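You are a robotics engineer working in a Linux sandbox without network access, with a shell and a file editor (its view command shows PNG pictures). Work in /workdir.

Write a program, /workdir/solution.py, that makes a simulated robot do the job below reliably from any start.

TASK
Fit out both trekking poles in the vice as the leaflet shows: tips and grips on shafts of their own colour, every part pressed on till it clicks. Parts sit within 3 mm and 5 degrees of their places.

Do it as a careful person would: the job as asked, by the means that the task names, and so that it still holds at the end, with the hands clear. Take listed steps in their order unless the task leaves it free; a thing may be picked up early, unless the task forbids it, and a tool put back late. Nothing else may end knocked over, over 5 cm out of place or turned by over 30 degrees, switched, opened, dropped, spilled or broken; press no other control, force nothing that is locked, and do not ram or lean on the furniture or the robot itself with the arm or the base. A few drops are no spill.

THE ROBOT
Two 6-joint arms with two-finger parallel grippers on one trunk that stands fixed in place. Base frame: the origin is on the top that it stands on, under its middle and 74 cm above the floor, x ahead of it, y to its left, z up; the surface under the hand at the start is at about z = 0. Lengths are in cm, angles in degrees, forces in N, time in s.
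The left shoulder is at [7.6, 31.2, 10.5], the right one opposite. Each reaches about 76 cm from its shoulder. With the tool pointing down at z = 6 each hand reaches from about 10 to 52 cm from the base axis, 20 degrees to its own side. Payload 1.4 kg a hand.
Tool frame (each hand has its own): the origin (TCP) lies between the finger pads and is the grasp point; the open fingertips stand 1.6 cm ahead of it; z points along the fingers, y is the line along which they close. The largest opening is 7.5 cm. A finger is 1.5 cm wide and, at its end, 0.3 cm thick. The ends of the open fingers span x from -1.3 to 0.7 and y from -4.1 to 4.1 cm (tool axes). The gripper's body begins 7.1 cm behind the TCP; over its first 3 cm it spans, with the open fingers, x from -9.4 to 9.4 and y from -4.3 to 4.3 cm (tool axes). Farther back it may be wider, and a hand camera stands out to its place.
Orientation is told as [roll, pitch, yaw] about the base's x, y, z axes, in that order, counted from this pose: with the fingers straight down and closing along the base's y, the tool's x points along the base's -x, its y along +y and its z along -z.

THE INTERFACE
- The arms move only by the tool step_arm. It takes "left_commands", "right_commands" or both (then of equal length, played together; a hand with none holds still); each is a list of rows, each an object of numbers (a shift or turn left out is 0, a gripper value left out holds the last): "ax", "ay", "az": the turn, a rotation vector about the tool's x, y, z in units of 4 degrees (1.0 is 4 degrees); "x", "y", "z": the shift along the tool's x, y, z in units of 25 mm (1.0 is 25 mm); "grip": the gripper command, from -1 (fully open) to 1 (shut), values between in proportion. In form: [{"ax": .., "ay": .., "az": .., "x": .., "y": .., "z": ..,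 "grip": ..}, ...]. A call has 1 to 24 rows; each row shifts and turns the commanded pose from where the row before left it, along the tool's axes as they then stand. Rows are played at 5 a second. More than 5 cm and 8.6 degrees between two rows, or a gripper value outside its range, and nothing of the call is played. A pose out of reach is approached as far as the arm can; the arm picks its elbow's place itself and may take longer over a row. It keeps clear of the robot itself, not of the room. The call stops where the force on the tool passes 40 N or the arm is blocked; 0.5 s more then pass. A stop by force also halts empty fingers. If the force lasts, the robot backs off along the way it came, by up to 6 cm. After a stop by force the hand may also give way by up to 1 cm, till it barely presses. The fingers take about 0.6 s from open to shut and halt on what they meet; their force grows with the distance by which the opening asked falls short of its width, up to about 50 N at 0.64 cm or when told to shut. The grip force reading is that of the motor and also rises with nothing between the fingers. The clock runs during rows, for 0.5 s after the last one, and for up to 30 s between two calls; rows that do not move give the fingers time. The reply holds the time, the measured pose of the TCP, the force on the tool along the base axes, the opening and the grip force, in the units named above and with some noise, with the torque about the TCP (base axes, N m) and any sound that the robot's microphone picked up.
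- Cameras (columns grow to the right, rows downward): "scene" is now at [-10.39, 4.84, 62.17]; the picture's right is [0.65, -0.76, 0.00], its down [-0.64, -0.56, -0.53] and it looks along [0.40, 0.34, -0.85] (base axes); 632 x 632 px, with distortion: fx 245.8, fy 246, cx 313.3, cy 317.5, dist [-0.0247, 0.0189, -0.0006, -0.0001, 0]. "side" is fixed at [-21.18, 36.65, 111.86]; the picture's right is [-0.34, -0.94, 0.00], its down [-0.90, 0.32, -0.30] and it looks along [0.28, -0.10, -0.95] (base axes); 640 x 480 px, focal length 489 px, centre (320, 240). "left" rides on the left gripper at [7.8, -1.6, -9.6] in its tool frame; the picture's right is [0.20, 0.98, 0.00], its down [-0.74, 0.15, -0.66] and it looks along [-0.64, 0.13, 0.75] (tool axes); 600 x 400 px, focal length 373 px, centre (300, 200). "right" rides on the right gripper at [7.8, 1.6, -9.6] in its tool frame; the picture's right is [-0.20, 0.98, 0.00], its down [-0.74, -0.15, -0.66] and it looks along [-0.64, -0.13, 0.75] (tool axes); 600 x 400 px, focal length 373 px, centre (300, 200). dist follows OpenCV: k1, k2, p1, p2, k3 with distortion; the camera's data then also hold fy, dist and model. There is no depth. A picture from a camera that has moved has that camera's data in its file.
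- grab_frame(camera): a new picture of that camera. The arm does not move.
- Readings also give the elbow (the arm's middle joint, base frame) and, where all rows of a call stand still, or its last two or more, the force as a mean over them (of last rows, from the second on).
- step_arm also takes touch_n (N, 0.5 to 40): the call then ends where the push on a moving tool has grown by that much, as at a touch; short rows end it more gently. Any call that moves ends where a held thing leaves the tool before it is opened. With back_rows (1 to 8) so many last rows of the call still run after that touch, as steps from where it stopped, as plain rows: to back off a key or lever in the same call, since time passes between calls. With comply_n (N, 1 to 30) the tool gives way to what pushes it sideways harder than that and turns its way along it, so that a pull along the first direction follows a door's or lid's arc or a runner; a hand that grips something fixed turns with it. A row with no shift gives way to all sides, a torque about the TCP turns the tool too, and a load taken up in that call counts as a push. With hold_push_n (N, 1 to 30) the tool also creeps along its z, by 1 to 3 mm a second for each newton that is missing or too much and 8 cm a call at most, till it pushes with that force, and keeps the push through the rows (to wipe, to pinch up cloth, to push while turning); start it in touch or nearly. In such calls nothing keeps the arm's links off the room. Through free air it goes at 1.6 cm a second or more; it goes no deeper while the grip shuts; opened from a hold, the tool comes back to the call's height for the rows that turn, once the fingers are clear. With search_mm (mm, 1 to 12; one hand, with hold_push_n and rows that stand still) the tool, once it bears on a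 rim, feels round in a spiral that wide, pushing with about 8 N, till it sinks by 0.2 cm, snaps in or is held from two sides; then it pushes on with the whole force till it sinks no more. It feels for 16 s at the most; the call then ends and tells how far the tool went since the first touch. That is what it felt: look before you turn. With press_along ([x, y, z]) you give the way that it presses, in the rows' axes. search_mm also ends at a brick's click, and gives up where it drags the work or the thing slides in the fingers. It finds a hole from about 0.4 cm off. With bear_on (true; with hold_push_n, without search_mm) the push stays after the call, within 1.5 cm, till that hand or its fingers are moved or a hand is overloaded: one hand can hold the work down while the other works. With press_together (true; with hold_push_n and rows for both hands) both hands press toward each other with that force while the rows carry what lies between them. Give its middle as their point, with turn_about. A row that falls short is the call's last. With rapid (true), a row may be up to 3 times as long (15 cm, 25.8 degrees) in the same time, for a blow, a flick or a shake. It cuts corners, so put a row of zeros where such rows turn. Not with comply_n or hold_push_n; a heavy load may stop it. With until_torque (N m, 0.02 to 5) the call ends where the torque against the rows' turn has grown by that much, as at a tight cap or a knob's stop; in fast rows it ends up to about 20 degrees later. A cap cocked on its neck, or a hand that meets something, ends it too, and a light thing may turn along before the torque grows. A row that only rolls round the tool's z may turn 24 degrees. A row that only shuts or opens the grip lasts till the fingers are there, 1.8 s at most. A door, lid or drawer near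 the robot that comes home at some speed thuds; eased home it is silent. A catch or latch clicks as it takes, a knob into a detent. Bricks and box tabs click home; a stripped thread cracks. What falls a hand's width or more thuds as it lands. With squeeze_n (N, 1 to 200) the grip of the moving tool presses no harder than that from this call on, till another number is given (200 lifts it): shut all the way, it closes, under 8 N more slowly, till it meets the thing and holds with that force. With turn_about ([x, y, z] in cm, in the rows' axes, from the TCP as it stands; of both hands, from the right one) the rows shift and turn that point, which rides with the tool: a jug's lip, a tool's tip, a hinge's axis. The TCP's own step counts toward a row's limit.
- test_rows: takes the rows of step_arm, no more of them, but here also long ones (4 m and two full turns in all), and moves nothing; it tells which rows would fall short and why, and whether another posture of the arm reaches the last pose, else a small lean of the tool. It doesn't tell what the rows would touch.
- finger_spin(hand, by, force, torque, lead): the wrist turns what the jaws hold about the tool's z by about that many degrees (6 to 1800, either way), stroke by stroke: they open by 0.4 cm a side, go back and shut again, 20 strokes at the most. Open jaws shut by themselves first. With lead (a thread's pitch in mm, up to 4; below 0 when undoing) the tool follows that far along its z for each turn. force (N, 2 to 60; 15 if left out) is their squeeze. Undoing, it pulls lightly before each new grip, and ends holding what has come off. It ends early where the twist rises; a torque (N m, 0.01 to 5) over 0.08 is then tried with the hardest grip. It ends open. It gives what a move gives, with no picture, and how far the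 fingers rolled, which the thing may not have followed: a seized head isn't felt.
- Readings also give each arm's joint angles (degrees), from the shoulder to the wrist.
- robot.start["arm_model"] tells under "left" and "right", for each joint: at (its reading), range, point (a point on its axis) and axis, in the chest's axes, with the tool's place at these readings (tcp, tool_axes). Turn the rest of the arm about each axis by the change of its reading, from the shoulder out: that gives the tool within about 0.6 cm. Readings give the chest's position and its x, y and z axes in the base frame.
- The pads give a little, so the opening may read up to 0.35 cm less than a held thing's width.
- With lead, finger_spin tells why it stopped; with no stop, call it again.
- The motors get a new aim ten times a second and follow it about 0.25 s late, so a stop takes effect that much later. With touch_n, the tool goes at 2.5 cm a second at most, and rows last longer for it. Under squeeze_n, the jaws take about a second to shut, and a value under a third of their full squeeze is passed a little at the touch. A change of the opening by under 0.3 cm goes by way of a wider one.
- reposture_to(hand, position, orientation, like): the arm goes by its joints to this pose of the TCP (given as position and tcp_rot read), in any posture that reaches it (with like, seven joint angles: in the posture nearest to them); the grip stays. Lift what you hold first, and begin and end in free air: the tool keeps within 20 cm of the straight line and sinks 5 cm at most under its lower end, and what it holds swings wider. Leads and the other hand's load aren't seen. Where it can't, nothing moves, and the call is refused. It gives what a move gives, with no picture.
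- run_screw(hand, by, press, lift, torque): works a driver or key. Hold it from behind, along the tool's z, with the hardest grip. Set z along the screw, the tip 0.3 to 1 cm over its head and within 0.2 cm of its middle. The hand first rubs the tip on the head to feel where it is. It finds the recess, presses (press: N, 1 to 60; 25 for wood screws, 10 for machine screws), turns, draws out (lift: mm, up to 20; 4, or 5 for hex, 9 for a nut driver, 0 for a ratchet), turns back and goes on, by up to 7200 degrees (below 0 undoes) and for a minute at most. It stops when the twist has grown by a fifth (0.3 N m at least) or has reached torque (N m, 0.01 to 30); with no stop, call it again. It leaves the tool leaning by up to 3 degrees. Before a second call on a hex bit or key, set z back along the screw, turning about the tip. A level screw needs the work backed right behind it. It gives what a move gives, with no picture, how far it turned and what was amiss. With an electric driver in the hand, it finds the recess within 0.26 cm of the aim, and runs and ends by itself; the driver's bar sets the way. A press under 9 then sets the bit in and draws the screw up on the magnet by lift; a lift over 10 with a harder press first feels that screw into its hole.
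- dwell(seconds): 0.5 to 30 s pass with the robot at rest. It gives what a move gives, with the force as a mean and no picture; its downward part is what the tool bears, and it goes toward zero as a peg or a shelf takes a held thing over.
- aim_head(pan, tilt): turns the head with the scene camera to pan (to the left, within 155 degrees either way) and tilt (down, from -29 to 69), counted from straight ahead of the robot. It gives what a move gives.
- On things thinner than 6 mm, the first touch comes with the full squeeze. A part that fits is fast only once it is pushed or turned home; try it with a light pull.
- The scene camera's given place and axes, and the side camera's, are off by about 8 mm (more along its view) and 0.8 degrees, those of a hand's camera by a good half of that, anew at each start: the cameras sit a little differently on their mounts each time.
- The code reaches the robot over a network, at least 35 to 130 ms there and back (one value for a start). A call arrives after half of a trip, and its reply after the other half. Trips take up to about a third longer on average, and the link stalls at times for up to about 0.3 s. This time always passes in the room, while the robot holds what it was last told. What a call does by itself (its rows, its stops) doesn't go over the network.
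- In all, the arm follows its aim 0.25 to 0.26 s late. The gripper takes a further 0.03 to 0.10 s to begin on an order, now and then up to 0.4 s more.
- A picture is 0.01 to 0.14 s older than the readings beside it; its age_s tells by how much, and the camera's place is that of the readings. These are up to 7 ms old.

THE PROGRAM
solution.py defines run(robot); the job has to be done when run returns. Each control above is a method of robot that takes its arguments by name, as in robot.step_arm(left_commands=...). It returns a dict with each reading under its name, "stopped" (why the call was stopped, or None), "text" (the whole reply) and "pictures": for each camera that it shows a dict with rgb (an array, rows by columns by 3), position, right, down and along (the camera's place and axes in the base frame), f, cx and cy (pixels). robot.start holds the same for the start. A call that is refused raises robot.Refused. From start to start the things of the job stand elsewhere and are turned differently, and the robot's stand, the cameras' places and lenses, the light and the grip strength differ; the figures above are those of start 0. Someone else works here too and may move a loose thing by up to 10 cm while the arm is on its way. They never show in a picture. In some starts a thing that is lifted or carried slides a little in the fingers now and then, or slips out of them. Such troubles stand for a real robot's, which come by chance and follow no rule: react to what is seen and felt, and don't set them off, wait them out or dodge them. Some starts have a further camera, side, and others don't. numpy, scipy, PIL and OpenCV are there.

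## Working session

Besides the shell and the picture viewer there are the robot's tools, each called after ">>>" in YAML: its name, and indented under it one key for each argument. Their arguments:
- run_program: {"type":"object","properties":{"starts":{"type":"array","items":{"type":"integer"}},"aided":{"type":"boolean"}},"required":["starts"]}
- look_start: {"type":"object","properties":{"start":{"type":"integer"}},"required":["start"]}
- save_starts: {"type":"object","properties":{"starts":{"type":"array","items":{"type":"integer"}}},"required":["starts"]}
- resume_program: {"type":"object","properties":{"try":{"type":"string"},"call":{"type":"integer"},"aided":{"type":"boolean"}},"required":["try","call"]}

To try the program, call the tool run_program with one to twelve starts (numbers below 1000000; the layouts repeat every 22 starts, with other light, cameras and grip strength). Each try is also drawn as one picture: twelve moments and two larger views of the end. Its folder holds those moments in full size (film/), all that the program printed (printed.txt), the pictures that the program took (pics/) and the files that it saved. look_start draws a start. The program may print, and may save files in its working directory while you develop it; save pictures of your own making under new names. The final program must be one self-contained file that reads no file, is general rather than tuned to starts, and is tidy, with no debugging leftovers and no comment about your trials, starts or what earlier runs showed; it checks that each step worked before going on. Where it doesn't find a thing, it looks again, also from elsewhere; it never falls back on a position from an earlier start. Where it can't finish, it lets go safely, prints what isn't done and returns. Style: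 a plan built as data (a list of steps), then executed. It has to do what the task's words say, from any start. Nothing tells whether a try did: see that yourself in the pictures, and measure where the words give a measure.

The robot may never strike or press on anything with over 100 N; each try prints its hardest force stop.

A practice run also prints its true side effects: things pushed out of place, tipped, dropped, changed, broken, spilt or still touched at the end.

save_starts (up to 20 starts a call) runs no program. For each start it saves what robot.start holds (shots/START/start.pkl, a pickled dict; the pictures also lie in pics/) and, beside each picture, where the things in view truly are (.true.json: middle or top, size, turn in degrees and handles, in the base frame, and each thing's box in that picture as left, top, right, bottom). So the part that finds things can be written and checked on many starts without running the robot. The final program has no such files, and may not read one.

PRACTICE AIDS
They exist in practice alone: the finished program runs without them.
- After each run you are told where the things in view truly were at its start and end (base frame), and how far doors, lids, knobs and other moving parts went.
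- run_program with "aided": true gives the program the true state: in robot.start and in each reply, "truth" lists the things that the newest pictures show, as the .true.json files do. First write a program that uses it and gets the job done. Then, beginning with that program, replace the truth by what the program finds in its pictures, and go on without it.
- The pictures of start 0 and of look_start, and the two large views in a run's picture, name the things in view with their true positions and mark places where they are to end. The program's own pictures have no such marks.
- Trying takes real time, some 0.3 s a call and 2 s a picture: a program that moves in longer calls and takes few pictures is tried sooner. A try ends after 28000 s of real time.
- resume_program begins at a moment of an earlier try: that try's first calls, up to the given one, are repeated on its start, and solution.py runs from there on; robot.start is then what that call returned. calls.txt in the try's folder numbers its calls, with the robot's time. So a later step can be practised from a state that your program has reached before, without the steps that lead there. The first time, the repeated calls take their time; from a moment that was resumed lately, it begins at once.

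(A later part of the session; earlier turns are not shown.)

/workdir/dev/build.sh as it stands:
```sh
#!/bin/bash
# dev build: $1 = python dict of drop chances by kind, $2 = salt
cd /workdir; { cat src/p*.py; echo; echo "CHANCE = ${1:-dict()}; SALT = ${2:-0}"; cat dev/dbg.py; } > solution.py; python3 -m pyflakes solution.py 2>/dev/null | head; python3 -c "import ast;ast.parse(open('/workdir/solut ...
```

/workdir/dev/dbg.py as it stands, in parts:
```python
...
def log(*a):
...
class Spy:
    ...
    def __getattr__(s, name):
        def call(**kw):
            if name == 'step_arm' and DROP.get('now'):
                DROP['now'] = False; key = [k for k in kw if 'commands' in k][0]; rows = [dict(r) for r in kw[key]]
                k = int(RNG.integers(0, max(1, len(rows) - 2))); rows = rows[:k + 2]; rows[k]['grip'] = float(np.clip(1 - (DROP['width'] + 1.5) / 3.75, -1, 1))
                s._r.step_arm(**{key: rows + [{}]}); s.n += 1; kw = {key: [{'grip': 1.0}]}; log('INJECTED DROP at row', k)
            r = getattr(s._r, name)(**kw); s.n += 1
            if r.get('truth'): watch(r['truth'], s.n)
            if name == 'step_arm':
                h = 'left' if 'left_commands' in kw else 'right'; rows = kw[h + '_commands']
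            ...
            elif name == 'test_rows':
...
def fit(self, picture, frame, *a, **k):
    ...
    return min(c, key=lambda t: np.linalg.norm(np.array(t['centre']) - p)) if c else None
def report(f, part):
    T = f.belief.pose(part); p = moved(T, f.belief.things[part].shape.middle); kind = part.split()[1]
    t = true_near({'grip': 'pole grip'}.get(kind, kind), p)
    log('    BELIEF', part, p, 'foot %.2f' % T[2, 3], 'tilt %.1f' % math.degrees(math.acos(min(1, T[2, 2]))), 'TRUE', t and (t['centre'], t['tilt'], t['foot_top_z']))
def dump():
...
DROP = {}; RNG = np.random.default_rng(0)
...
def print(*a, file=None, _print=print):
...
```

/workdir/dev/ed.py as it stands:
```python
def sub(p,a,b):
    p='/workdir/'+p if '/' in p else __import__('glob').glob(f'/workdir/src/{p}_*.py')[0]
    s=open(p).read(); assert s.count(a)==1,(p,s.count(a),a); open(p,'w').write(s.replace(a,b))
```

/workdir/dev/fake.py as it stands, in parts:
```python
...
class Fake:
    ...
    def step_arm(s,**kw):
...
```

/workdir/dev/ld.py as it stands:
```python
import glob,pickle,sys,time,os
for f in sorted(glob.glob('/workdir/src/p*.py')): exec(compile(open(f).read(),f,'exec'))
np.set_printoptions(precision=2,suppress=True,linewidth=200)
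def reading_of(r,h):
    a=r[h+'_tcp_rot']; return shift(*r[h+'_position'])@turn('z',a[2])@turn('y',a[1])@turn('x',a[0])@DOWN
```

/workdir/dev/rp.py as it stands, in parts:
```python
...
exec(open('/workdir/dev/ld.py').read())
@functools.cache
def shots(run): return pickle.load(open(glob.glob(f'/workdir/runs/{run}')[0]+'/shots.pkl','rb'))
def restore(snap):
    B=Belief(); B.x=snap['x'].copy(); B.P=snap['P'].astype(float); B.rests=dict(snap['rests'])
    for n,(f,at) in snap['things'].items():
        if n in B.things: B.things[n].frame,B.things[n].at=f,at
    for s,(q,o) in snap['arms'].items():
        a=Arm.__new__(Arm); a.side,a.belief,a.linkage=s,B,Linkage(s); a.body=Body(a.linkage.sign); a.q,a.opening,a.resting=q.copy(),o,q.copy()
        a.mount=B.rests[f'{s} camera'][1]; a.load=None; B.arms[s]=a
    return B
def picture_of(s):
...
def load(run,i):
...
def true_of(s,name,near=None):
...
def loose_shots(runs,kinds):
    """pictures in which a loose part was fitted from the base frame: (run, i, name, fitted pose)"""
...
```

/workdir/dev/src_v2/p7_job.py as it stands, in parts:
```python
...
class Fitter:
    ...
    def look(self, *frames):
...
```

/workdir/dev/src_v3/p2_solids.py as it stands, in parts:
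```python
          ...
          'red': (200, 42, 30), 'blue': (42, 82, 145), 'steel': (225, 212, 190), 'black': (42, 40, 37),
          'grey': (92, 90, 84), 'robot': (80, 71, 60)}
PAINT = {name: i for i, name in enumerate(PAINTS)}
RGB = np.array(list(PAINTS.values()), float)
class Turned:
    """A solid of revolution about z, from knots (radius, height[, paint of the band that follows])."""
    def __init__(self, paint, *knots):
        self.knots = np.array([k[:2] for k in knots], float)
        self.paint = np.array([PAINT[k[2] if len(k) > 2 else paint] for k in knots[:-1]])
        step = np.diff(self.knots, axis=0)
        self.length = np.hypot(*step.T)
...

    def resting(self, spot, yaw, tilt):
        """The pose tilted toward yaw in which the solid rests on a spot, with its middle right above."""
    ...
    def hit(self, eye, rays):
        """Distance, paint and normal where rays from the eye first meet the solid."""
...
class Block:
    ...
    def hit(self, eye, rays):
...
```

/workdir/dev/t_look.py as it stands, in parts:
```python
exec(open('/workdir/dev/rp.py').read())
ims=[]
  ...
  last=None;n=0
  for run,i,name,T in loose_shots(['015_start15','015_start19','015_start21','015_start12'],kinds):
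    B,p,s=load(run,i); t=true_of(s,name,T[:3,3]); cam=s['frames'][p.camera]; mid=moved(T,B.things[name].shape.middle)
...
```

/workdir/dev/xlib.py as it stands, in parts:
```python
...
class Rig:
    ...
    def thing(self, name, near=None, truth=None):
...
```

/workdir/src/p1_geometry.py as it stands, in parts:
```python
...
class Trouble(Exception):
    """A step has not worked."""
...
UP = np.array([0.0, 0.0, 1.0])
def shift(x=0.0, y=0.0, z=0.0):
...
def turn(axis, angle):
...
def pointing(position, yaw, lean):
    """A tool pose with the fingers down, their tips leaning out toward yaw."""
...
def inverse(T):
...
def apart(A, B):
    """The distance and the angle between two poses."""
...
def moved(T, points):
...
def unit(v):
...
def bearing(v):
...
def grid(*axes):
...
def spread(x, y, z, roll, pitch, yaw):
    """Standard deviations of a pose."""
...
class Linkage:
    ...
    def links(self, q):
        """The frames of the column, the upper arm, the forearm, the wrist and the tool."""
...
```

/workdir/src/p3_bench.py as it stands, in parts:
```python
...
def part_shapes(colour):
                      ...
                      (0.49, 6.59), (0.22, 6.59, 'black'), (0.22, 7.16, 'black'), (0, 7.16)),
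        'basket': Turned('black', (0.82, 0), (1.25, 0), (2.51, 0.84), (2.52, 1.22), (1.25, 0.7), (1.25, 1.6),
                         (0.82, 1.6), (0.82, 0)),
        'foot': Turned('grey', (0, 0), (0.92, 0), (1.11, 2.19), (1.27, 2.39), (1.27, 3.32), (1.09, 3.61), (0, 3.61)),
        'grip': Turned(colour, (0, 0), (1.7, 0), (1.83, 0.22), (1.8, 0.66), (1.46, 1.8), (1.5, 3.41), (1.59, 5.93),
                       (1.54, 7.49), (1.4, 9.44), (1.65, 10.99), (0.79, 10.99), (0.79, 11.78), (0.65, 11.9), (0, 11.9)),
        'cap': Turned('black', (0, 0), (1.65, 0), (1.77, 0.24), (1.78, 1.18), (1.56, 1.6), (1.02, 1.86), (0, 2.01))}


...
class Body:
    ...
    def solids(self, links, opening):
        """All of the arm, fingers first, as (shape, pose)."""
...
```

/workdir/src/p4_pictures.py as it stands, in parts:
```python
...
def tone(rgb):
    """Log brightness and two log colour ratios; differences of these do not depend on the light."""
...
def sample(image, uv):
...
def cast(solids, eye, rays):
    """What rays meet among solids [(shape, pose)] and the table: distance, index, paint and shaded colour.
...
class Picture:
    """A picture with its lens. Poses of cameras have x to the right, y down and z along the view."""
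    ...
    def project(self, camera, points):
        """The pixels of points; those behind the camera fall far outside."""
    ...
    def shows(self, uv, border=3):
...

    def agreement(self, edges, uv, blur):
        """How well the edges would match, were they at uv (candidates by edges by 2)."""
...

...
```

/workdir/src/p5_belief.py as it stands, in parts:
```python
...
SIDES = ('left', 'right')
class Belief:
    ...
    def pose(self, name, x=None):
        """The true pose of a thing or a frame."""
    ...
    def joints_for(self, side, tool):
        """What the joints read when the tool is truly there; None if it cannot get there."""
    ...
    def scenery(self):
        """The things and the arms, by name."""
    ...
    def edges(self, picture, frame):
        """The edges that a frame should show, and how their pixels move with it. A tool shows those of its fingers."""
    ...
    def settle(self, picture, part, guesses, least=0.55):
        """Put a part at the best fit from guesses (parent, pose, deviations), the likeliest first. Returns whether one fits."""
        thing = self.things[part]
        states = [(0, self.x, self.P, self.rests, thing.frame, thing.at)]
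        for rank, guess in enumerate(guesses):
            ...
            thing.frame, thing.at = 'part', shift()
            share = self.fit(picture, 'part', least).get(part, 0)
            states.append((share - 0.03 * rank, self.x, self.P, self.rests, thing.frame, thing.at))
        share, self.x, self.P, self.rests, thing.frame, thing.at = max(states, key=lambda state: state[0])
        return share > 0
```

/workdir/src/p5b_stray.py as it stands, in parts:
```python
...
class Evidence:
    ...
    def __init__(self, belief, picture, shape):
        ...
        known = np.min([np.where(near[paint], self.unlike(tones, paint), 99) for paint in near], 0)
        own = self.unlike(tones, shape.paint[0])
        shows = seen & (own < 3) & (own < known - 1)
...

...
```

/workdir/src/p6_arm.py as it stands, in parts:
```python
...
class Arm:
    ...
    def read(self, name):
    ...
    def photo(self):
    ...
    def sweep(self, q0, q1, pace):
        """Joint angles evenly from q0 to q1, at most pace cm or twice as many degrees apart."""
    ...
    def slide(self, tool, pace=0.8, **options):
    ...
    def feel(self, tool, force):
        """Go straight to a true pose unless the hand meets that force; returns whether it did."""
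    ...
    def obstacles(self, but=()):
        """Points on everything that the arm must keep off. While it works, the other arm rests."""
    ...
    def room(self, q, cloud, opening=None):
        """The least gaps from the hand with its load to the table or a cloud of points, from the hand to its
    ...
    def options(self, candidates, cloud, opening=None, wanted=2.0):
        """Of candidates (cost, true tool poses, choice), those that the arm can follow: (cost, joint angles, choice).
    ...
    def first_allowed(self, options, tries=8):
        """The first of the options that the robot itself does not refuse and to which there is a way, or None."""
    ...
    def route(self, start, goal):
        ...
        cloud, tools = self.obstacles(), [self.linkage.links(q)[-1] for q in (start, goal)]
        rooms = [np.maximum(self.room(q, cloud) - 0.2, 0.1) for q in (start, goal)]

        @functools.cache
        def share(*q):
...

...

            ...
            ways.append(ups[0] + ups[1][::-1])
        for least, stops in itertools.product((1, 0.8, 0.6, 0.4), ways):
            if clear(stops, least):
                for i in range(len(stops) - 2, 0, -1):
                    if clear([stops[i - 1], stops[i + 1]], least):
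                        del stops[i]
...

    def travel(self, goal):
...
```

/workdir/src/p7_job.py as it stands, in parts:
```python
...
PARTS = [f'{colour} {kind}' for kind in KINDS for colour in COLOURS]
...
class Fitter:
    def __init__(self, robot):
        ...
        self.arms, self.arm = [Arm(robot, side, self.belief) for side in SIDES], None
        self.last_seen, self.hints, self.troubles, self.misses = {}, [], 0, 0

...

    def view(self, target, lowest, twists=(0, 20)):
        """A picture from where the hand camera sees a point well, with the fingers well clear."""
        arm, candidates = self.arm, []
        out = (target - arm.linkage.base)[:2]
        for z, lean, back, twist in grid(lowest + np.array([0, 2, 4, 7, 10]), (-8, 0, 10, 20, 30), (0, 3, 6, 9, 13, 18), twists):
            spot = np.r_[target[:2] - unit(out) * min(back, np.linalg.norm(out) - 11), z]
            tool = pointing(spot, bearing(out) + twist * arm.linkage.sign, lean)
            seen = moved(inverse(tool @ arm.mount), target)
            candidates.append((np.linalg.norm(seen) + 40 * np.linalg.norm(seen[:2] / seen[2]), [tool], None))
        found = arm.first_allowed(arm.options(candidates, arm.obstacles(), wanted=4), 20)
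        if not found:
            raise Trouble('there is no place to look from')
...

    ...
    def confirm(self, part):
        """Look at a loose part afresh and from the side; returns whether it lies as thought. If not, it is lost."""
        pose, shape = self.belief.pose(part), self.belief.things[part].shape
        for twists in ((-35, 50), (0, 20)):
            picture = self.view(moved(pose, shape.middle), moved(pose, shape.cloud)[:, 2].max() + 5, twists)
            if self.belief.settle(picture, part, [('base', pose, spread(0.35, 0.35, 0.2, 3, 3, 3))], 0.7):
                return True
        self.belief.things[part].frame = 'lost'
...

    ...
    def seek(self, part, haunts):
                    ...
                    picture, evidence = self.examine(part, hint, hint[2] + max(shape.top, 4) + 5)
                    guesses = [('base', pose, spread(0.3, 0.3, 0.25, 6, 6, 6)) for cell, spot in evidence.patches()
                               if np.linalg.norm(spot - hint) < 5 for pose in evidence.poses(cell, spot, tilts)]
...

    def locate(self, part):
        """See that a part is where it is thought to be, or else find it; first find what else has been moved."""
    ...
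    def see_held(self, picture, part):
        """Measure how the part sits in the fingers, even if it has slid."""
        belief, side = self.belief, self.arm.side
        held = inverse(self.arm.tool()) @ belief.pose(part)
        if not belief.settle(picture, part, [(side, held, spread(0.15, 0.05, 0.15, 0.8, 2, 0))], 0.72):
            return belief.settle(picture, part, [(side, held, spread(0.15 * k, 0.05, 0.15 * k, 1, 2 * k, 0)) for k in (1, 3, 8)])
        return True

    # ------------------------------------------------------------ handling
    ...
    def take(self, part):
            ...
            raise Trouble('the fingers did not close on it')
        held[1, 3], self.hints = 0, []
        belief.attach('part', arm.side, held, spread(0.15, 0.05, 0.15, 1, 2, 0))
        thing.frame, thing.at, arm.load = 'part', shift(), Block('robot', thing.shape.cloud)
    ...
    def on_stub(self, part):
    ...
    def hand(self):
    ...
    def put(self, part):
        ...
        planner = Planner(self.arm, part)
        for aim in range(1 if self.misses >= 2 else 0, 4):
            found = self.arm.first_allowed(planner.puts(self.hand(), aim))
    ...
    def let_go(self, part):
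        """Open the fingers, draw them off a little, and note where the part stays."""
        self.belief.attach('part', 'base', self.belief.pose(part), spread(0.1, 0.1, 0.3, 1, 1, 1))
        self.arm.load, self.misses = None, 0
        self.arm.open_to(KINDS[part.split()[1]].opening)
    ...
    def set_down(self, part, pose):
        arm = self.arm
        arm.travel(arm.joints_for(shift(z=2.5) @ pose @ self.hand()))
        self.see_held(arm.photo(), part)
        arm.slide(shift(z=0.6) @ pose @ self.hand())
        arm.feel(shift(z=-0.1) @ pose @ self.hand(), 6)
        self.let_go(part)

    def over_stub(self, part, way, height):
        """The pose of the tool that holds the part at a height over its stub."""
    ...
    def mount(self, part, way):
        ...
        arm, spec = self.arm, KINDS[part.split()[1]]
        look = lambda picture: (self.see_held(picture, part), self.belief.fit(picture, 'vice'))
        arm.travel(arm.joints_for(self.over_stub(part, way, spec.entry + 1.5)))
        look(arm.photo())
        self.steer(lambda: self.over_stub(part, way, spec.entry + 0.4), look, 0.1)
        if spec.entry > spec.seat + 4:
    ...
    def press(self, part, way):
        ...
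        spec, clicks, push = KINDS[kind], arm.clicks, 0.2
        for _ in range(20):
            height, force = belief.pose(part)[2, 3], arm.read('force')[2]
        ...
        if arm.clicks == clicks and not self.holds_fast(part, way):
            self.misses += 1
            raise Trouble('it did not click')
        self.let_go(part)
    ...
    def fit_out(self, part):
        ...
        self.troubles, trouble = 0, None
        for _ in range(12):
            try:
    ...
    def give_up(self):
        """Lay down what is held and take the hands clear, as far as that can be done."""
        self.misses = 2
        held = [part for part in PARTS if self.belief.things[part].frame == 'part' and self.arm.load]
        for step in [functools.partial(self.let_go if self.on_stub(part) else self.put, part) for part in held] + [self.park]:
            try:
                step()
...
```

```bash
cd /workdir && export OMP_NUM_THREADS=1 && python3 - <<'E'
exec(open('dev/ed.py').read())
sub('p2',"""'grey': (92, 90, 84), 'robot': (80, 71, 60)}""","""'grey': (92, 90, 84), 'robot': (80, 71, 60), 'hollow': (20, 19, 17)}""")
sub('p2',"""        self.paint = np.array([PAINT[k[2] if len(k) > 2 else paint] for k in knots[:-1]])
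""","""        self.coat, self.paint = PAINT[paint], np.array([PAINT[k[2] if len(k) > 2 else paint] for k in knots[:-1]])
""")
sub('p3',"""Turned('black', (0.82, 0), (1.25, 0), (2.51, 0.84),""","""Turned('black', (0.82, 0), (1.25, 0), (1.25, 0.2), (2.51, 0.84),""")
sub('p3',"""'foot': Turned('grey', (0, 0), (0.92, 0), (1.11, 2.19), (1.27, 2.39), (1.27, 3.32), (1.09, 3.61), (0, 3.61)),""",
"""'foot': Turned('grey', (0, 2, 'hollow'), (0.55, 2, 'hollow'), (0.55, 0), (0.92, 0), (1.11, 2.19), (1.27, 2.39),
                       (1.27, 3.32), (1.09, 3.61), (0, 3.61)),""")
sub('p3',"""'cap': Turned('black', (0, 0), (1.65, 0), (1.77, 0.24), (1.78, 1.18), (1.56, 1.6), (1.02, 1.86), (0, 2.01))}""",
"""'cap': Turned('black', (0, 1.1, 'hollow'), (0.85, 1.1, 'hollow'), (0.85, 0), (1.65, 0), (1.77, 0.24), (1.78, 1.18),
                      (1.56, 1.6), (1.02, 1.86), (0, 2.01))}""")
s=open('src/p5b_stray.py').read().replace('shape.paint[0]','shape.coat'); open('src/p5b_stray.py','w').write(s)
E
cat > dev/t_shade.py <<'E'
exec(open('/workdir/dev/rp.py').read())
def feats(B,p,name):
    sol=B.scenery(); idx=list(sol).index(name); shape,T=sol[name]; cam=B.pose(p.camera); eye=cam[:3,3]
    uv=p.project(cam,moved(T,shape.cloud)); px=grid(*(np.linspace(a,b,32) for a,b in zip(uv.min(0),uv.max(0))))
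    rays=p.rays(cam,px); _,who,paint,col=cast(list(sol.values()),eye,rays)
    ins=cv2.erode(np.uint8((who==idx)&p.shows(px)).reshape(32,32),np.ones((5,5),np.uint8),borderValue=0).ravel()>0
    t,pa,n=shape.hit(moved(inverse(T),eye),rays[ins]@T[:3,:3]); n=n@T[:3,:3].T
    v=sample(p.tones,px[ins][:,None])[:,0,0]
    return v,np.c_[n[:,2],-(n*rays[ins]).sum(1),pa==PAINT['hollow']]
D=[]
for run,i,name,T in loose_shots(['015_start15','015_start19','015_start21','015_start12'],['basket','cap']):
    s=shots(run)[i]; t=true_of(s,name,T[:3,3]); cam=s['frames'][s['camera']]
    if t['tilt']%180>3 and t['tilt']<177 or t['foot_top_z'][0]>1.2: continue
    shape=part_shapes('red')[name.split()[1]]; mid=moved(T,shape.middle)
    if np.linalg.norm(mid-t['centre'])>1.6: continue
    out=[]
    for tilt in (t['tilt']>90)*180,(t['tilt']<90)*180:
        B,p,s=load(run,i); B.x=shots(run)[i+1]['before']['x'].copy() ; B.things[name].frame='lost'
        for side in SIDES: B.x[B.SLOTS[side]]=s['before']['x'][B.SLOTS[side]]
        ray=unit(mid-cam[:3,3]); z=round(t['foot_top_z'][0]); spot=cam[:3,3]+ray*(z+shape.top/2-cam[2,3])/ray[2]-UP*shape.top/2
        ok=B.settle(p,name,[('base',shape.resting(spot,0,tilt),spread(.3,.3,.15,3,3,3))],0.4)
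        if not ok: out.append(None); continue
        e=B.edges(p,'part'); off,q=p.locate(e,2); out.append((((q>.3)&(abs(off)<1.8)).mean(),*feats(B,p,name),B.pose(name)))
    D.append((run,i,name,t['tilt'],np.linalg.norm(cam[:3,3]-mid),out))
pickle.dump(D,open('/tmp/shade.pkl','wb'))
for kind in ('basket','cap'):
    X=np.concatenate([o[0][2]-o[0][2].mean(0) for *_,n,_,_,o in D if kind in n and o[0]]); y=np.concatenate([o[0][1]-o[0][1].mean(0) for *_,n,_,_,o in D if kind in n and o[0]])
    print(kind,np.linalg.lstsq(X,y,rcond=None)[0])
for run,i,name,tilt,d,out in D:
    c=lambda o,w: np.corrcoef(o[1],o[2]@w)[0,1]
    print(run[-2:],i,name[-6:],tilt,'%.0f'%d,' | '.join('none' if o is None else '%.2f c %.2f %.2f %.2f'%(o[0],c(o,(.25,0,-.4)),c(o,(.25,.2,-.4)),c(o,(.25,.5,-.4))) for o in out))
E
python3 dev/t_shade.py 2>&1 | grep -v Warn | awk 'NR<3 || NR%2'
```

```text
basket [0.38 0.22 0.  ]
cap [ 0.07  0.05 -0.44]
15 72 basket 0 23 0.82 c 0.76 0.79 0.79 | 0.81 c 0.21 0.05 -0.08
15 74 basket 0 14 0.82 c 0.81 0.80 0.43 | 0.40 c 0.74 0.71 0.63
15 76 basket 0 14 0.53 c 0.84 0.86 0.71 | 0.40 c 0.95 0.96 0.97
15 86 basket 180 21 0.93 c -0.18 -0.20 -0.20 | 0.90 c 0.45 0.20 0.19
15 88 basket 180 14 0.99 c 0.39 0.32 0.03 | 0.71 c 0.25 0.21 -0.03
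15 98 basket 0 18 0.81 c 0.36 0.44 0.49 | 0.88 c 0.05 -0.20 -0.34
15 104 basket 0 18 0.81 c 0.37 0.45 0.50 | 0.82 c 0.02 -0.23 -0.36
15 110 basket 0 21 0.93 c 0.62 0.65 0.65 | 0.83 c 0.19 0.07 -0.04
15 116 basket 0 18 0.79 c 0.38 0.46 0.51 | 0.85 c 0.02 -0.23 -0.36
15 122 basket 0 18 0.83 c 0.35 0.43 0.48 | 0.85 c 0.09 -0.19 -0.35
15 128 basket 0 21 0.93 c 0.63 0.65 0.65 | 0.83 c 0.18 0.06 -0.05
15 136 basket 0 21 0.92 c 0.64 0.65 0.64 | 0.90 c 0.19 0.12 0.03
15 142 basket 0 21 0.93 c 0.61 0.64 0.65 | 0.83 c 0.20 0.08 -0.03
15 148 basket 0 21 0.93 c 0.62 0.65 0.67 | 0.80 c 0.17 0.05 -0.06
19 56 basket 0 19 0.86 c 0.51 0.58 0.62 | 0.88 c -0.04 -0.21 -0.32
19 58 basket 0 14 0.92 c 0.75 0.68 0.24 | 0.68 c -0.12 -0.17 -0.21
21 148 ed cap 180 37 1.00 c 0.83 0.83 0.83 | 1.00 c -0.15 -0.12 -0.07
21 150 ed cap 180 36 1.00 c 0.83 0.83 0.81 | 1.00 c -0.03 0.01 0.07
21 152 ed cap 180 14 0.82 c 0.74 0.76 0.78 | 0.85 c -0.54 -0.46 -0.30
21 162 ed cap 180 18 0.96 c 0.80 0.79 0.76 | 0.98 c -0.34 -0.29 -0.25
21 164 ed cap 180 15 0.96 c 0.77 0.79 0.72 | 0.64 c -0.02 0.11 0.30
21 166 ed cap 180 14 0.96 c 0.62 0.56 0.34 | 0.60 c 0.47 0.59 0.59
21 179 ed cap 180 16 0.89 c 0.82 0.81 0.79 | 0.83 c -0.39 -0.36 -0.29
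21 181 ed cap 180 15 0.87 c 0.79 0.78 0.76 | 0.93 c -0.45 -0.41 -0.32
21 191 ed cap 180 16 0.85 c 0.76 0.77 0.77 | 0.90 c -0.39 -0.33 -0.22
```

```bash
cd /workdir && python3 - <<'E'
import glob,re,collections
C=collections.Counter();N=0;bad=[]
for f in sorted(glob.glob('runs/01[345]*/log.txt')):
    st=None;pics=collections.OrderedDict()
    for l in open(f):
        if l.startswith('mount'): st=l.split()[2]; k=0; first=None
        if l.startswith(('press','take','recover')): st=None
        m=re.match(r'    pic(\d+) (\w+) .* (ok|FAILED) (\S+) n=(\d+)',l)
        if st and m:
            first=first or m.group(1)
            pics.setdefault((m.group(1),m.group(2),st,int(m.group(1))-int(first)),[]).append((m.group(3),m.group(4),m.group(5)))
    for (p,fr,kind,k),v in pics.items():
        N+=1
        if not any(x[0]=='ok' for x in v) and 'start19' not in f: bad.append((f[5:16],p,fr,kind,k,v[-1]))
print(N); [print(b) for b in bad[:30]]
E
```

```text
504
('015_start21', '199', 'part', 'cap', 0, ('FAILED', '0.09', '66'))
('015_start21', '200', 'part', 'cap', 1, ('FAILED', '0.09', '66'))
```

```bash
cd /workdir && export OMP_NUM_THREADS=1 && python3 - <<'E'
exec(open('dev/ed.py').read())
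sub('p4','''    def agreement(self, edges, uv, blur):''','''    def shading(self, camera, solids, index):
        """How well light and dark within the outline of a solid go with its form, from -1 to 1."""
        (shape, T), eye = solids[index], camera[:3, 3]
        uv = self.project(camera, moved(T, shape.cloud))
        uv = grid(*(np.linspace(low, high, 32) for low, high in zip(uv.min(0), uv.max(0))))
        rays = self.rays(camera, uv)
        inside = np.uint8((cast(solids, eye, rays)[1] == index) & self.shows(uv)).reshape(32, 32)
        inside = np.flatnonzero(cv2.erode(inside, np.ones((5, 5), np.uint8), borderValue=0))
        if len(inside) < 40:
            return 0
        _, paint, normal = shape.hit(moved(inverse(T), eye), rays[inside] @ T[:3, :3])
        wanted = tone(RGB[paint])[:, 0] + (normal @ T[:3, :3].T * (0.25 * UP - 0.2 * rays[inside])).sum(1)
        seen = sample(self.tones, uv[inside, None])[:, 0, 0]
        return unit(wanted - wanted.mean()) @ unit(seen - seen.mean())

    def agreement(self, edges, uv, blur):''')
sub('p5','''        states = [(0, self.x, self.P, self.rests, thing.frame, thing.at)]''','''        states = [(-9, self.x, self.P, self.rests, thing.frame, thing.at)]''')
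sub('p5','''            share = self.fit(picture, 'part', least).get(part, 0)
            states.append((share - 0.03 * rank, self.x, self.P, self.rests, thing.frame, thing.at))
        share, self.x, self.P, self.rests, thing.frame, thing.at = max(states, key=lambda state: state[0])
        return share > 0''','''            share, solids = self.fit(picture, 'part', least).get(part), self.scenery()
            if share:
                shading = picture.shading(self.pose(picture.camera), list(solids.values()), list(solids).index(part))
                states.append((share + 0.6 * shading - 0.03 * rank, self.x, self.P, self.rests, thing.frame, thing.at))
        _, self.x, self.P, self.rests, thing.frame, thing.at = max(states, key=lambda state: state[0])
        return len(states) > 1''')
sub('p6','''        @functools.cache
        def share(*q):
            """How much there is of the room wanted; near its ends the way may be as tight as these are."""
            tool = self.linkage.links(q)[-1]
            wanted = [(2.5, 2.0, 1.2)] + [room + 0.08 * apart(end, tool)[0] for end, room in zip(tools, rooms)]
            return min(1, (self.room(np.array(q), cloud) / np.min(wanted, 0)).min())

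        def clear(stops, least):
            return all(share(*q) >= least for a, b in zip(stops, stops[1:]) for q in self.sweep(a, b, 1.5)[1:-1])
''','''        room_at = functools.cache(lambda *q: self.room(np.array(q), cloud))

        def roomy(q, widening, share):
            """Whether there is a share of the room wanted; near its ends the way may be as tight as these are."""
            tool = self.linkage.links(q)[-1]
            wanted = [(2.5, 2.0, 1.2)] + [room + widening * apart(end, tool)[0] for end, room in zip(tools, rooms)]
            return (room_at(*q) >= share * np.min(wanted, 0)).all()

        def clear(stops, demands):
            return all(roomy(q, *demands) for a, b in zip(stops, stops[1:]) for q in self.sweep(a, b, 1.5)[1:-1])
''')
sub('p6','''        rooms = [np.maximum(self.room(q, cloud) - 0.2, 0.1) for q in (start, goal)]

''','''        rooms = [np.maximum(self.room(q, cloud) - 0.2, 0.1) for q in (start, goal)]
''')
sub('p6','''        for least, stops in itertools.product((1, 0.8, 0.6, 0.4), ways):
            if clear(stops, least):
                for i in range(len(stops) - 2, 0, -1):
                    if clear([stops[i - 1], stops[i + 1]], least):''','''        for demands, stops in itertools.product(((0.3, 1), (0.15, 1), (0.08, 1), (0.08, 0.8), (0.08, 0.6), (0.08, 0.4)), ways):
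            if clear(stops, demands):
                for i in range(len(stops) - 2, 0, -1):
                    if clear([stops[i - 1], stops[i + 1]], demands):''')
sub('p7','''    def view(self, target, lowest, twists=(0, 20)):
        """A picture from where the hand camera sees a point well, with the fingers well clear."""
        arm, candidates = self.arm, []
        out = (target - arm.linkage.base)[:2]
        for z, lean, back, twist in grid(lowest + np.array([0, 2, 4, 7, 10]), (-8, 0, 10, 20, 30), (0, 3, 6, 9, 13, 18), twists):
            spot = np.r_[target[:2] - unit(out) * min(back, np.linalg.norm(out) - 11), z]
            tool = pointing(spot, bearing(out) + twist * arm.linkage.sign, lean)
            seen = moved(inverse(tool @ arm.mount), target)
            candidates.append((np.linalg.norm(seen) + 40 * np.linalg.norm(seen[:2] / seen[2]), [tool], None))
        found = arm.first_allowed(arm.options(candidates, arm.obstacles(), wanted=4), 20)
''','''    def view(self, target, lowest, aside=False):
        """A picture from where the hand camera sees a point well, if need be from aside, with the fingers well clear."""
        arm, cloud, candidates = self.arm, self.arm.obstacles(), []
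        out = (target - arm.linkage.base)[:2]
        screens = cKDTree(cloud[(np.linalg.norm((cloud - target)[:, :2], axis=1) > 3) & (cloud[:, 2] > target[2] + 1.5)])
        for z, lean, back, twist in grid(lowest + np.array([0, 2, 4, 7, 10]), (-8, 0, 10, 20, 30), (0, 3, 6, 9, 13, 18), (-35, 0, 20, 50)):
            spot = np.r_[target[:2] - unit(out) * min(back, np.linalg.norm(out) - 11), z]
            tool = pointing(spot, bearing(out) + twist * arm.linkage.sign, lean)
            seen = moved(inverse(tool @ arm.mount), target)
            passes = screens.query(np.linspace(target, (tool @ arm.mount)[:3, 3], 12)[2:])[0].min()
            cost = np.linalg.norm(seen) + 40 * np.linalg.norm(seen[:2] / seen[2]) + 6 * max(0, 2.5 - passes)
            candidates.append((cost + 8 * ((abs(twist) > 30) != aside), [tool], None))
        found = arm.first_allowed(arm.options(candidates, cloud, wanted=4), 20)
''')
sub('p7','''        """Look at a loose part afresh and from the side; returns whether it lies as thought. If not, it is lost."""
        pose, shape = self.belief.pose(part), self.belief.things[part].shape
        for twists in ((-35, 50), (0, 20)):
            picture = self.view(moved(pose, shape.middle), moved(pose, shape.cloud)[:, 2].max() + 5, twists)
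            if self.belief.settle(picture, part, [('base', pose, spread(0.35, 0.35, 0.2, 3, 3, 3))], 0.7):
''','''        """Look at a loose part afresh; returns whether it lies as thought, or the other way up. If not, it is lost."""
        pose, shape = self.belief.pose(part), self.belief.things[part].shape
        guesses = [('base', T, spread(0.35, 0.35, 0.15, 3, 3, 3)) for T in (pose, pose @ shift(z=shape.top) @ turn('y', 180))]
        for aside in (True, False):
            picture = self.view(moved(pose, shape.middle), moved(pose, shape.cloud)[:, 2].max() + 5, aside)
            if self.belief.settle(picture, part, guesses, 0.7):
''')
sub('p7',"spread(0.3, 0.3, 0.25, 6, 6, 6)","spread(0.3, 0.3, 0.2, 5, 5, 5)")
sub('p7','''        if not belief.settle(picture, part, [(side, held, spread(0.15, 0.05, 0.15, 0.8, 2, 0))], 0.72):
            return belief.settle(picture, part, [(side, held, spread(0.15 * k, 0.05, 0.15 * k, 1, 2 * k, 0)) for k in (1, 3, 8)])
        return True
''','''        guess = lambda doubt, slid=0: (side, held @ shift(z=-slid), spread(0.15 * doubt, 0.05, 0.15 * doubt, 1, 2 * doubt, 0))
        return (belief.settle(picture, part, [guess(1)], 0.72)
                or belief.settle(picture, part, [guess(1), guess(3), guess(8), guess(6, 2.5), guess(6, 5)]))
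''')
sub('p7','''        """Measure how the part sits in the fingers, even if it has slid."""''','''        """Measure how the part sits in the fingers, even if it has slid; returns whether it shows."""''')
sub('p7','''        arm = self.arm
        arm.travel(arm.joints_for(shift(z=2.5) @ pose @ self.hand()))
        self.see_held(arm.photo(), part)
        arm.slide(shift(z=0.6) @ pose @ self.hand())
        arm.feel(shift(z=-0.1) @ pose @ self.hand(), 6)
        self.let_go(part)
''','''        """Lower the held part onto the table, from higher up if it is not known how it hangs."""
        arm, above = self.arm, lambda height: shift(z=height) @ pose @ self.hand()
        height = 2.5 if self.see_held(arm.photo(), part) else 7
        arm.travel(arm.joints_for(above(height)))
        self.see_held(arm.photo(), part)
        if not arm.feel(above(0.6), 12):
            arm.feel(above(-0.1), 6)
        self.let_go(part)
''')
sub('p7','''        look = lambda picture: (self.see_held(picture, part), self.belief.fit(picture, 'vice'))
        arm.travel(arm.joints_for(self.over_stub(part, way, spec.entry + 1.5)))
        look(arm.photo())
''','''        look = lambda picture: self.see_held(picture, part) and self.belief.fit(picture, 'vice')
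        self.misses += 1
        arm.travel(arm.joints_for(self.over_stub(part, way, spec.entry + 1.5)))
        if not look(arm.photo()):
            raise Trouble('it does not show over its stub')
''')
sub('p7','''            self.misses += 1
            raise Trouble('it did not click')''','''            raise Trouble('it did not click')''')
sub('p7',"for aim in range(1 if self.misses >= 2 else 0, 4):","for aim in range(1 if self.misses >= 3 else 0, 4):")
sub('p7',"        held[1, 3], self.hints = 0, []\n","        held[1, 3], self.hints, self.misses = 0, [], 0\n")
sub('p7',"self.arm.load, self.misses = None, 0","self.arm.load = None")
sub('p7',"for _ in range(12):","for _ in range(20):")
sub('p7','''        self.misses = 2
        held = [part for part in PARTS if self.belief.things[part].frame == 'part' and self.arm.load]
        for step in [functools.partial(self.let_go if self.on_stub(part) else self.put, part) for part in held] + [self.park]:
''','''        self.misses = 3
        held = [part for part in PARTS if self.belief.things[part].frame == 'part' and self.arm.load]
        steps = [functools.partial(step, part) for part in held for step in ([self.let_go] if self.on_stub(part) else [self.recover, self.put])]
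        for step in [*steps, self.park]:
''')
s=open('src/p7_job.py').read().replace('self.misses','self.attempts'); open('src/p7_job.py','w').write(s)
sub('dev/dbg.py',"""                s._r.step_arm(**{key: rows + [{}]}); s.n += 1; kw = {key: [{'grip': 1.0}]}; log('INJECTED DROP at row', k)
            r = getattr(s._r, name)(**kw); s.n += 1
""","""                kw = {key: rows + [{}]}; log('INJECTED DROP at row', k); injected = True
            r = getattr(s._r, name)(**kw); s.n += 1
            if injected: r['stopped'] = 'the held thing left the tool (injected)'
""")
sub('dev/dbg.py',"""        def call(**kw):
""","""        def call(**kw):
            injected = False
""")
sub('dev/dbg.py',"def report(f, part):","""_shading = Picture.shading
def shading(self, *a):
    v = _shading(self, *a); SHOTS[-1].setdefault('shading', []).append(v); log(f'    pic{len(SHOTS) - 1} shading {v:.2f}'); return v
Picture.shading = shading
def report(f, part):""")
E
dev/build.sh "dict(tip=.3,basket=.7,foot=.5,grip=.3,cap=.7)" 1
```

```text
(no output)
```

>>> run_program:
  starts: [37,43,24,30]
  aided: true

```text
start 37: the program ran to its end; ended at 1230 s after 713 calls; force stops 0; side effects: none; picture: runs/016_start37/film.png
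truly, at the start (base frame, cm): red pole tip middle [21.7, 13.8, 4.6], turned -98.0 degrees; mud basket middle [28.0, 19.0, 1.8], turned -98.0 degrees; rubber foot middle [21.5, 19.9, 2.8], turned -98.0 degrees; red pole grip middle [28.1, 13.0, 7.0], turned -98.0 degrees; grip cap middle [16.3, 17.1, 2.0], turned -98.0 degrees; blue pole tip middle [3.1, -46.5, 4.6], turned -81.0 degrees; mud basket middle [9.4, -51.5, 1.8], turned -81.0 degrees; rubber foot middle [3.0, -52.5, 2.8], turned -81.0 degrees; blue pole grip middle [9.5, -45.5, 7.0], turned -81.0 degrees; grip cap middle [-2.3, -49.8, 2.0], turned -81.0 degrees; leaflet middle [39.0, -28.0, 13.3], turned -81.0 degrees; left peg board middle [23.1, 16.7, 1.3], turned -98.0 degrees; right peg board middle [4.5, -49.3, 1.3], turned -81.0 degrees
truly, at the end (base frame, cm): red pole tip middle [16.0, -3.5, 9.4], turned -23.0 degrees; mud basket middle [16.0, -3.5, 7.8], turned 132.0 degrees; rubber foot middle [16.0, -3.6, 12.4], turned -98.0 degrees; red pole grip middle [16.0, -12.5, 10.5], turned -101.0 degrees; grip cap middle [16.0, -12.5, 16.5], turned -102.0 degrees; blue pole tip middle [16.0, -21.5, 9.4], turned 163.0 degrees; mud basket middle [16.0, -21.5, 7.8], turned -33.0 degrees; rubber foot middle [16.1, -21.4, 12.4], turned 29.0 degrees; blue pole grip middle [16.0, -30.5, 10.5], turned -15.0 degrees; grip cap middle [16.0, -30.5, 16.5], turned -83.0 degrees; leaflet middle [39.0, -28.0, 13.3], turned -81.0 degrees; left peg board middle [23.1, 16.7, 1.3], turned -98.0 degrees; right peg board middle [4.5, -49.3, 1.3], turned -81.0 degrees

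start 43: the program ran to its end; ended at 955 s after 579 calls; force stops 0; side effects: none; picture: runs/016_start43/film.png
truly, at the start (base frame, cm): red pole tip middle [26.3, 8.4, 4.6], turned -76.0 degrees; mud basket middle [30.3, 15.5, 1.8], turned -76.0 degrees; rubber foot middle [23.9, 14.0, 2.8], turned -76.0 degrees; red pole grip middle [32.6, 9.9, 7.0], turned -76.0 degrees; grip cap middle [20.1, 9.4, 2.0], turned -76.0 degrees; blue pole tip middle [5.6, -45.0, 4.6], turned -84.0 degrees; mud basket middle [11.7, -50.4, 1.8], turned -84.0 degrees; rubber foot middle [5.2, -51.0, 2.8], turned -84.0 degrees; blue pole grip middle [12.1, -44.3, 7.0], turned -84.0 degrees; grip cap middle [0.1, -48.0, 2.0], turned -84.0 degrees; leaflet middle [38.7, -24.4, 13.3], turned -81.0 degrees; left peg board middle [26.6, 11.5, 1.3], turned -76.0 degrees; right peg board middle [6.9, -47.9, 1.3], turned -84.0 degrees
truly, at the end (base frame, cm): red pole tip middle [16.0, -3.5, 9.4], turned -20.0 degrees; mud basket middle [16.0, -3.5, 7.8], turned 172.0 degrees; rubber foot middle [16.0, -3.4, 12.4], turned -74.0 degrees; red pole grip middle [16.0, -12.5, 10.5], turned -40.0 degrees; grip cap middle [16.0, -12.5, 16.5], turned -66.0 degrees; blue pole tip middle [16.0, -21.5, 9.4], turned 83.0 degrees; mud basket middle [16.0, -21.5, 7.8], turned 1.0 degrees; rubber foot middle [16.0, -21.5, 12.4], turned 15.0 degrees; blue pole grip middle [16.0, -30.5, 10.5], turned -25.0 degrees; grip cap middle [16.0, -30.5, 16.5], turned 50.0 degrees; leaflet middle [38.7, -24.4, 13.3], turned -81.0 degrees; left peg board middle [26.6, 11.5, 1.3], turned -76.0 degrees; right peg board middle [6.8, -47.8, 1.3], turned -84.0 degrees

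start 24: the program ran to its end; ended at 854 s after 528 calls; force stops 0; side effects: none; picture: runs/016_start24/film.png
truly, at the start (base frame, cm): red pole tip middle [8.0, 48.5, 4.6], turned -67.0 degrees; mud basket middle [10.7, 56.1, 1.8], turned -67.0 degrees; rubber foot middle [4.7, 53.6, 2.8], turned -67.0 degrees; red pole grip middle [13.9, 51.0, 7.0], turned -67.0 degrees; grip cap middle [1.6, 48.5, 2.0], turned -67.0 degrees; blue pole tip middle [20.3, -4.5, 4.6], turned -91.0 degrees; mud basket middle [25.8, -10.6, 1.8], turned -91.0 degrees; rubber foot middle [19.3, -10.5, 2.8], turned -91.0 degrees; blue pole grip middle [26.8, -4.6, 7.0], turned -91.0 degrees; grip cap middle [14.5, -6.9, 2.0], turned -91.0 degrees; leaflet middle [42.8, 31.8, 13.3], turned -97.0 degrees; right peg board middle [21.3, -7.5, 1.3], turned -91.0 degrees; left peg board middle [7.7, 51.6, 1.3], turned -67.0 degrees
truly, at the end (base frame, cm): red pole tip middle [16.0, 36.6, 9.4], turned 179.0 degrees; mud basket middle [16.0, 36.5, 7.8], turned -107.0 degrees; rubber foot middle [16.1, 36.6, 12.4], turned -126.0 degrees; red pole grip middle [16.0, 27.5, 10.5], turned -124.0 degrees; grip cap middle [16.0, 27.5, 16.5], turned -150.0 degrees; blue pole tip middle [16.1, 18.4, 9.4], turned -19.0 degrees; mud basket middle [16.0, 18.5, 7.8], turned -47.0 degrees; rubber foot middle [16.1, 18.4, 12.4], turned -68.0 degrees; blue pole grip middle [16.0, 9.5, 10.5], turned -96.0 degrees; grip cap middle [16.0, 9.5, 16.5], turned -78.0 degrees; left peg board middle [7.7, 51.6, 1.3], turned -67.0 degrees; leaflet middle [42.8, 31.8, 13.3], turned -97.0 degrees; right peg board middle [21.3, -7.5, 1.3], turned -91.0 degrees

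start 30: the program ran to its end; ended at 353 s after 170 calls; force stops 0; side effects: none; picture: runs/016_start30/film.png
truly, at the start (base frame, cm): red pole tip middle [7.5, 48.5, 4.6], turned -76.0 degrees; mud basket middle [11.4, 55.7, 1.8], turned -76.0 degrees; rubber foot middle [5.1, 54.0, 2.8], turned -76.0 degrees; red pole grip middle [13.8, 50.1, 7.0], turned -76.0 degrees; grip cap middle [1.3, 49.5, 2.0], turned -76.0 degrees; blue pole tip middle [19.0, -8.4, 4.6], turned -84.0 degrees; mud basket middle [25.1, -13.7, 1.8], turned -84.0 degrees; rubber foot middle [18.7, -14.5, 2.8], turned -84.0 degrees; blue pole grip middle [25.4, -7.7, 7.0], turned -84.0 degrees; grip cap middle [13.5, -11.5, 2.0], turned -84.0 degrees; leaflet middle [45.8, 24.8, 13.3], turned -100.0 degrees; right peg board middle [20.3, -11.3, 1.3], turned -84.0 degrees; left peg board middle [7.8, 51.6, 1.3], turned -76.0 degrees
truly, at the end (base frame, cm): red pole tip middle [16.0, 36.5, 9.4], turned -157.0 degrees; mud basket middle [11.4, 55.7, 1.8], turned -76.0 degrees; rubber foot middle [5.1, 54.0, 2.8], turned -76.0 degrees; red pole grip middle [13.8, 50.1, 7.0], turned -76.0 degrees; grip cap middle [1.3, 49.5, 2.0], turned -76.0 degrees; blue pole tip middle [7.7, -0.4, 0.8], turned -2.0 degrees; mud basket middle [25.1, -13.7, 1.8], turned -84.0 degrees; rubber foot middle [18.7, -14.5, 2.8], turned -84.0 degrees; blue pole grip middle [25.4, -7.7, 7.0], turned -84.0 degrees; grip cap middle [13.5, -11.5, 2.0], turned -84.0 degrees; left peg board middle [7.8, 51.6, 1.3], turned -76.0 degrees; leaflet middle [45.8, 24.8, 13.3], turned -100.0 degrees; right peg board middle [20.3, -11.3, 1.3], turned -84.0 degrees
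```

```bash
cd /workdir; for s in 37 43 24; do echo == $s; dev/sum.sh runs/016_start$s 100 | grep -vE "patches|^[0-9]* B " ; done; echo == 30; dev/sum.sh runs/016_start30 | head -20; tail -5 runs/016_start30/log.txt | cut -c1-200
```

```text
== 37
 DROPS {'red tip': 3, 'red basket': 0, 'blue basket': 0, 'red foot': 3, 'blue grip': 1, 'blue cap': 2
11 INJECTED DROP at row 0
11 red tip: it has slipped out of the fingers
12 choose red tip left aim 0 lean -0 hold 3.0 twist 8
17 choose blue tip right aim 0 lean -0 hold 2.9 twist -112
24 choose blue tip right aim 0 lean -0 hold 2.9 twist -105
31 choose red basket left aim 0 lean 5 hold 2.1 twist 84
35 INJECTED DROP at row 1
35 red basket: it has slipped out of the fingers
41 choose red basket left aim 0 lean 5 hold 2.1 twist 84
51 choose blue basket right aim 0 lean -0 hold 2.1 twist 35
52 choose blue basket right aim 0 lean 0 hold 2.1 twist 35
55 INJECTED DROP at row 0
55 blue basket: it has slipped out of the fingers
61 choose blue basket right aim 3 lean 150 hold -0.0 twist 7
68 choose blue basket right aim 0 lean 5 hold 2.1 twist -0
76 choose red foot right aim 0 lean 20 hold 3.1 twist -7
88 INJECTED DROP at row 0
88 red foot: it has slipped out of the fingers
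89 choose red foot right aim 0 lean 10 hold 3.1 twist -0
94 choose blue foot right aim 0 lean 15 hold 3.1 twist 28
102 choose red grip right aim 0 lean 25 hold 6.5 twist -0
113 choose blue grip right aim 0 lean 15 hold 6.6 twist -21
118 INJECTED DROP at row 2
118 blue grip: it has slipped out of the fingers
124 choose blue grip right aim 0 lean 15 hold 6.6 twist -21
131 choose red cap right aim 0 lean 15 hold 2.0 twist -14
140 choose blue cap right aim 0 lean 35 hold 1.8 twist -21
145 INJECTED DROP at row 12
145 blue cap: it has slipped out of the fingers
150 choose blue cap right aim 2 lean -140 hold 0.1 twist 77
163 choose blue cap right aim 2 lean -140 hold 0.1 twist -56
170 choose blue cap right aim 1 lean -40 hold 2.0 twist -88
171 blue cap: it is not where it should be
176 choose blue cap right aim 2 lean -90 hold 1.4 twist -88
183 choose blue cap right aim 1 lean -40 hold 2.0 twist 0
190 choose blue cap right aim 0 lean 40 hold 1.8 twist -0
198 Both poles are fitted out.
198 real time 1562.1272943019867
== 43
 DROPS {'red basket': 2, 'blue basket': 4, 'blue foot': 1, 'red grip': 1, 'red cap': 3, 'blue cap': 1
33 INJECTED DROP at row 8
33 red basket: it has slipped out of the fingers
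39 choose red basket left aim 0 lean 5 hold 2.1 twist -49
48 choose blue basket right aim 0 lean -0 hold 2.1 twist 28
55 INJECTED DROP at row 0
55 blue basket: it has slipped out of the fingers
56 choose blue basket right aim 0 lean 15 hold 2.0 twist -35
61 choose red foot right aim 0 lean 10 hold 3.1 twist -0
72 choose blue foot right aim 0 lean 20 hold 3.1 twist 21
77 INJECTED DROP at row 1
77 blue foot: it has slipped out of the fingers
83 choose blue foot right aim 0 lean 25 hold 3.0 twist 35
90 choose red grip right aim 0 lean 20 hold 6.6 twist -0
95 INJECTED DROP at row 11
95 red grip: it has slipped out of the fingers
100 overview
106 choose red grip right aim 1 lean 65 hold 8.2 twist -119
113 choose red grip right aim 0 lean 10 hold 6.6 twist -0
120 choose blue grip right aim 0 lean 15 hold 6.6 twist -21
129 choose red cap right aim 0 lean 15 hold 2.0 twist -21
136 INJECTED DROP at row 0
136 red cap: it has slipped out of the fingers
137 choose red cap right aim 0 lean 15 hold 2.0 twist -0
142 choose blue cap right aim 0 lean 35 hold 1.8 twist -28
147 INJECTED DROP at row 6
147 blue cap: it has slipped out of the fingers
153 choose blue cap right aim 0 lean 35 hold 1.8 twist -28
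163 Both poles are fitted out.
163 real time 1262.6458868980408
== 24
 DROPS {'blue tip': 2, 'blue basket': 1, 'red foot': 1, 'red cap': 4}
18 INJECTED DROP at row 6
18 blue tip: it has slipped out of the fingers
23 choose blue tip left aim 0 lean 5 hold 2.9 twist -42
31 choose red basket left aim 0 lean 5 hold 2.1 twist 7
32 choose red basket left aim 0 lean -0 hold 2.1 twist -7
39 choose red basket left aim 0 lean -0 hold 2.1 twist -0
50 choose blue basket left aim 0 lean 5 hold 2.1 twist 0
58 INJECTED DROP at row 1
58 blue basket: it has slipped out of the fingers
70 choose blue basket left aim 0 lean 10 hold 2.0 twist 0
79 choose red foot left aim 0 lean 20 hold 3.1 twist -0
84 INJECTED DROP at row 0
84 red foot: it has slipped out of the fingers
90 choose red foot left aim 0 lean 15 hold 3.1 twist -0
99 choose blue foot left aim 0 lean 15 hold 3.1 twist 0
108 choose red grip left aim 0 lean 15 hold 6.6 twist -0
116 choose blue grip left aim 0 lean 5 hold 6.7 twist 0
126 choose red cap left aim 0 lean 35 hold 1.8 twist -35
132 INJECTED DROP at row 0
132 red cap: it has slipped out of the fingers
133 choose red cap left aim 0 lean 30 hold 1.9 twist 0
138 choose blue cap left aim 0 lean 15 hold 2.0 twist 0
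148 Both poles are fitted out.
148 real time 1161.5042526721954
== 30
 DROPS {'blue tip': 2, 'blue basket': 1, 'red foot': 1, 'blue foot': 1, 'blue grip': 3, 'red cap': 2, 'blue cap': 2}
20 INJECTED DROP at row 9
20 blue tip: it has slipped out of the fingers
22 patches [([7.42, -2.74, 0. ])]
24 patches [([7.41, -2.25, -0. ])]
25 B blue tip [7.23 -0.93 0.87] tilt 96.2 T ([7.7, -0.4, 0.8], 96)
25 blue tip: no hand can get at it
26 B blue tip [7.2 -0.93 0.88] tilt 96.2 T ([7.7, -0.4, 0.8], 96)
26 blue tip: no hand can get at it
27 B blue tip [7.19 -0.94 0.87] tilt 96.2 T ([7.7, -0.4, 0.8], 96)
27 blue tip: no hand can get at it
28 B blue tip [7.2 -0.95 0.88] tilt 96.1 T ([7.7, -0.4, 0.8], 96)
28 blue tip: no hand can get at it
29 B blue tip [7.2 -0.96 0.89] tilt 96.1 T ([7.7, -0.4, 0.8], 96)
29 blue tip: no hand can get at it
30 B blue tip [7.19 -0.95 0.89] tilt 96.1 T ([7.7, -0.4, 0.8], 96)
30 blue tip: no hand can get at it
31 B blue tip [7.18 -0.93 0.89] tilt 96.2 T ([7.7, -0.4, 0.8], 96)
31 blue tip: no hand can get at it
32 B blue tip [7.3 -0.94 0.89] tilt 96.3 T ([7.7, -0.4, 0.8], 96)
  #168 t=344 L 5 rows   [ 6.42 11.41 15.1 ] F [ 0.2  1.  -1.7] w 7.48 0.0 
  #169 t=349 L 21 rows   [23.53 24.67 18.6 ] F [ 1.3 -1.9  1. ] w 7.48 0.1 
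  #170 t=353 L 21 rows   [16.83 45.46 22.02] F [ 1.4  0.5 -0.1] w 7.48 0.1 
Not done: fit the blue tip, fit the red basket, fit the blue basket, fit the red foot, fit the blue foot, fit the red grip, fit the blue grip, fit the red cap, fit the blue cap, take the hands clear
real time 481.5034511089325
```

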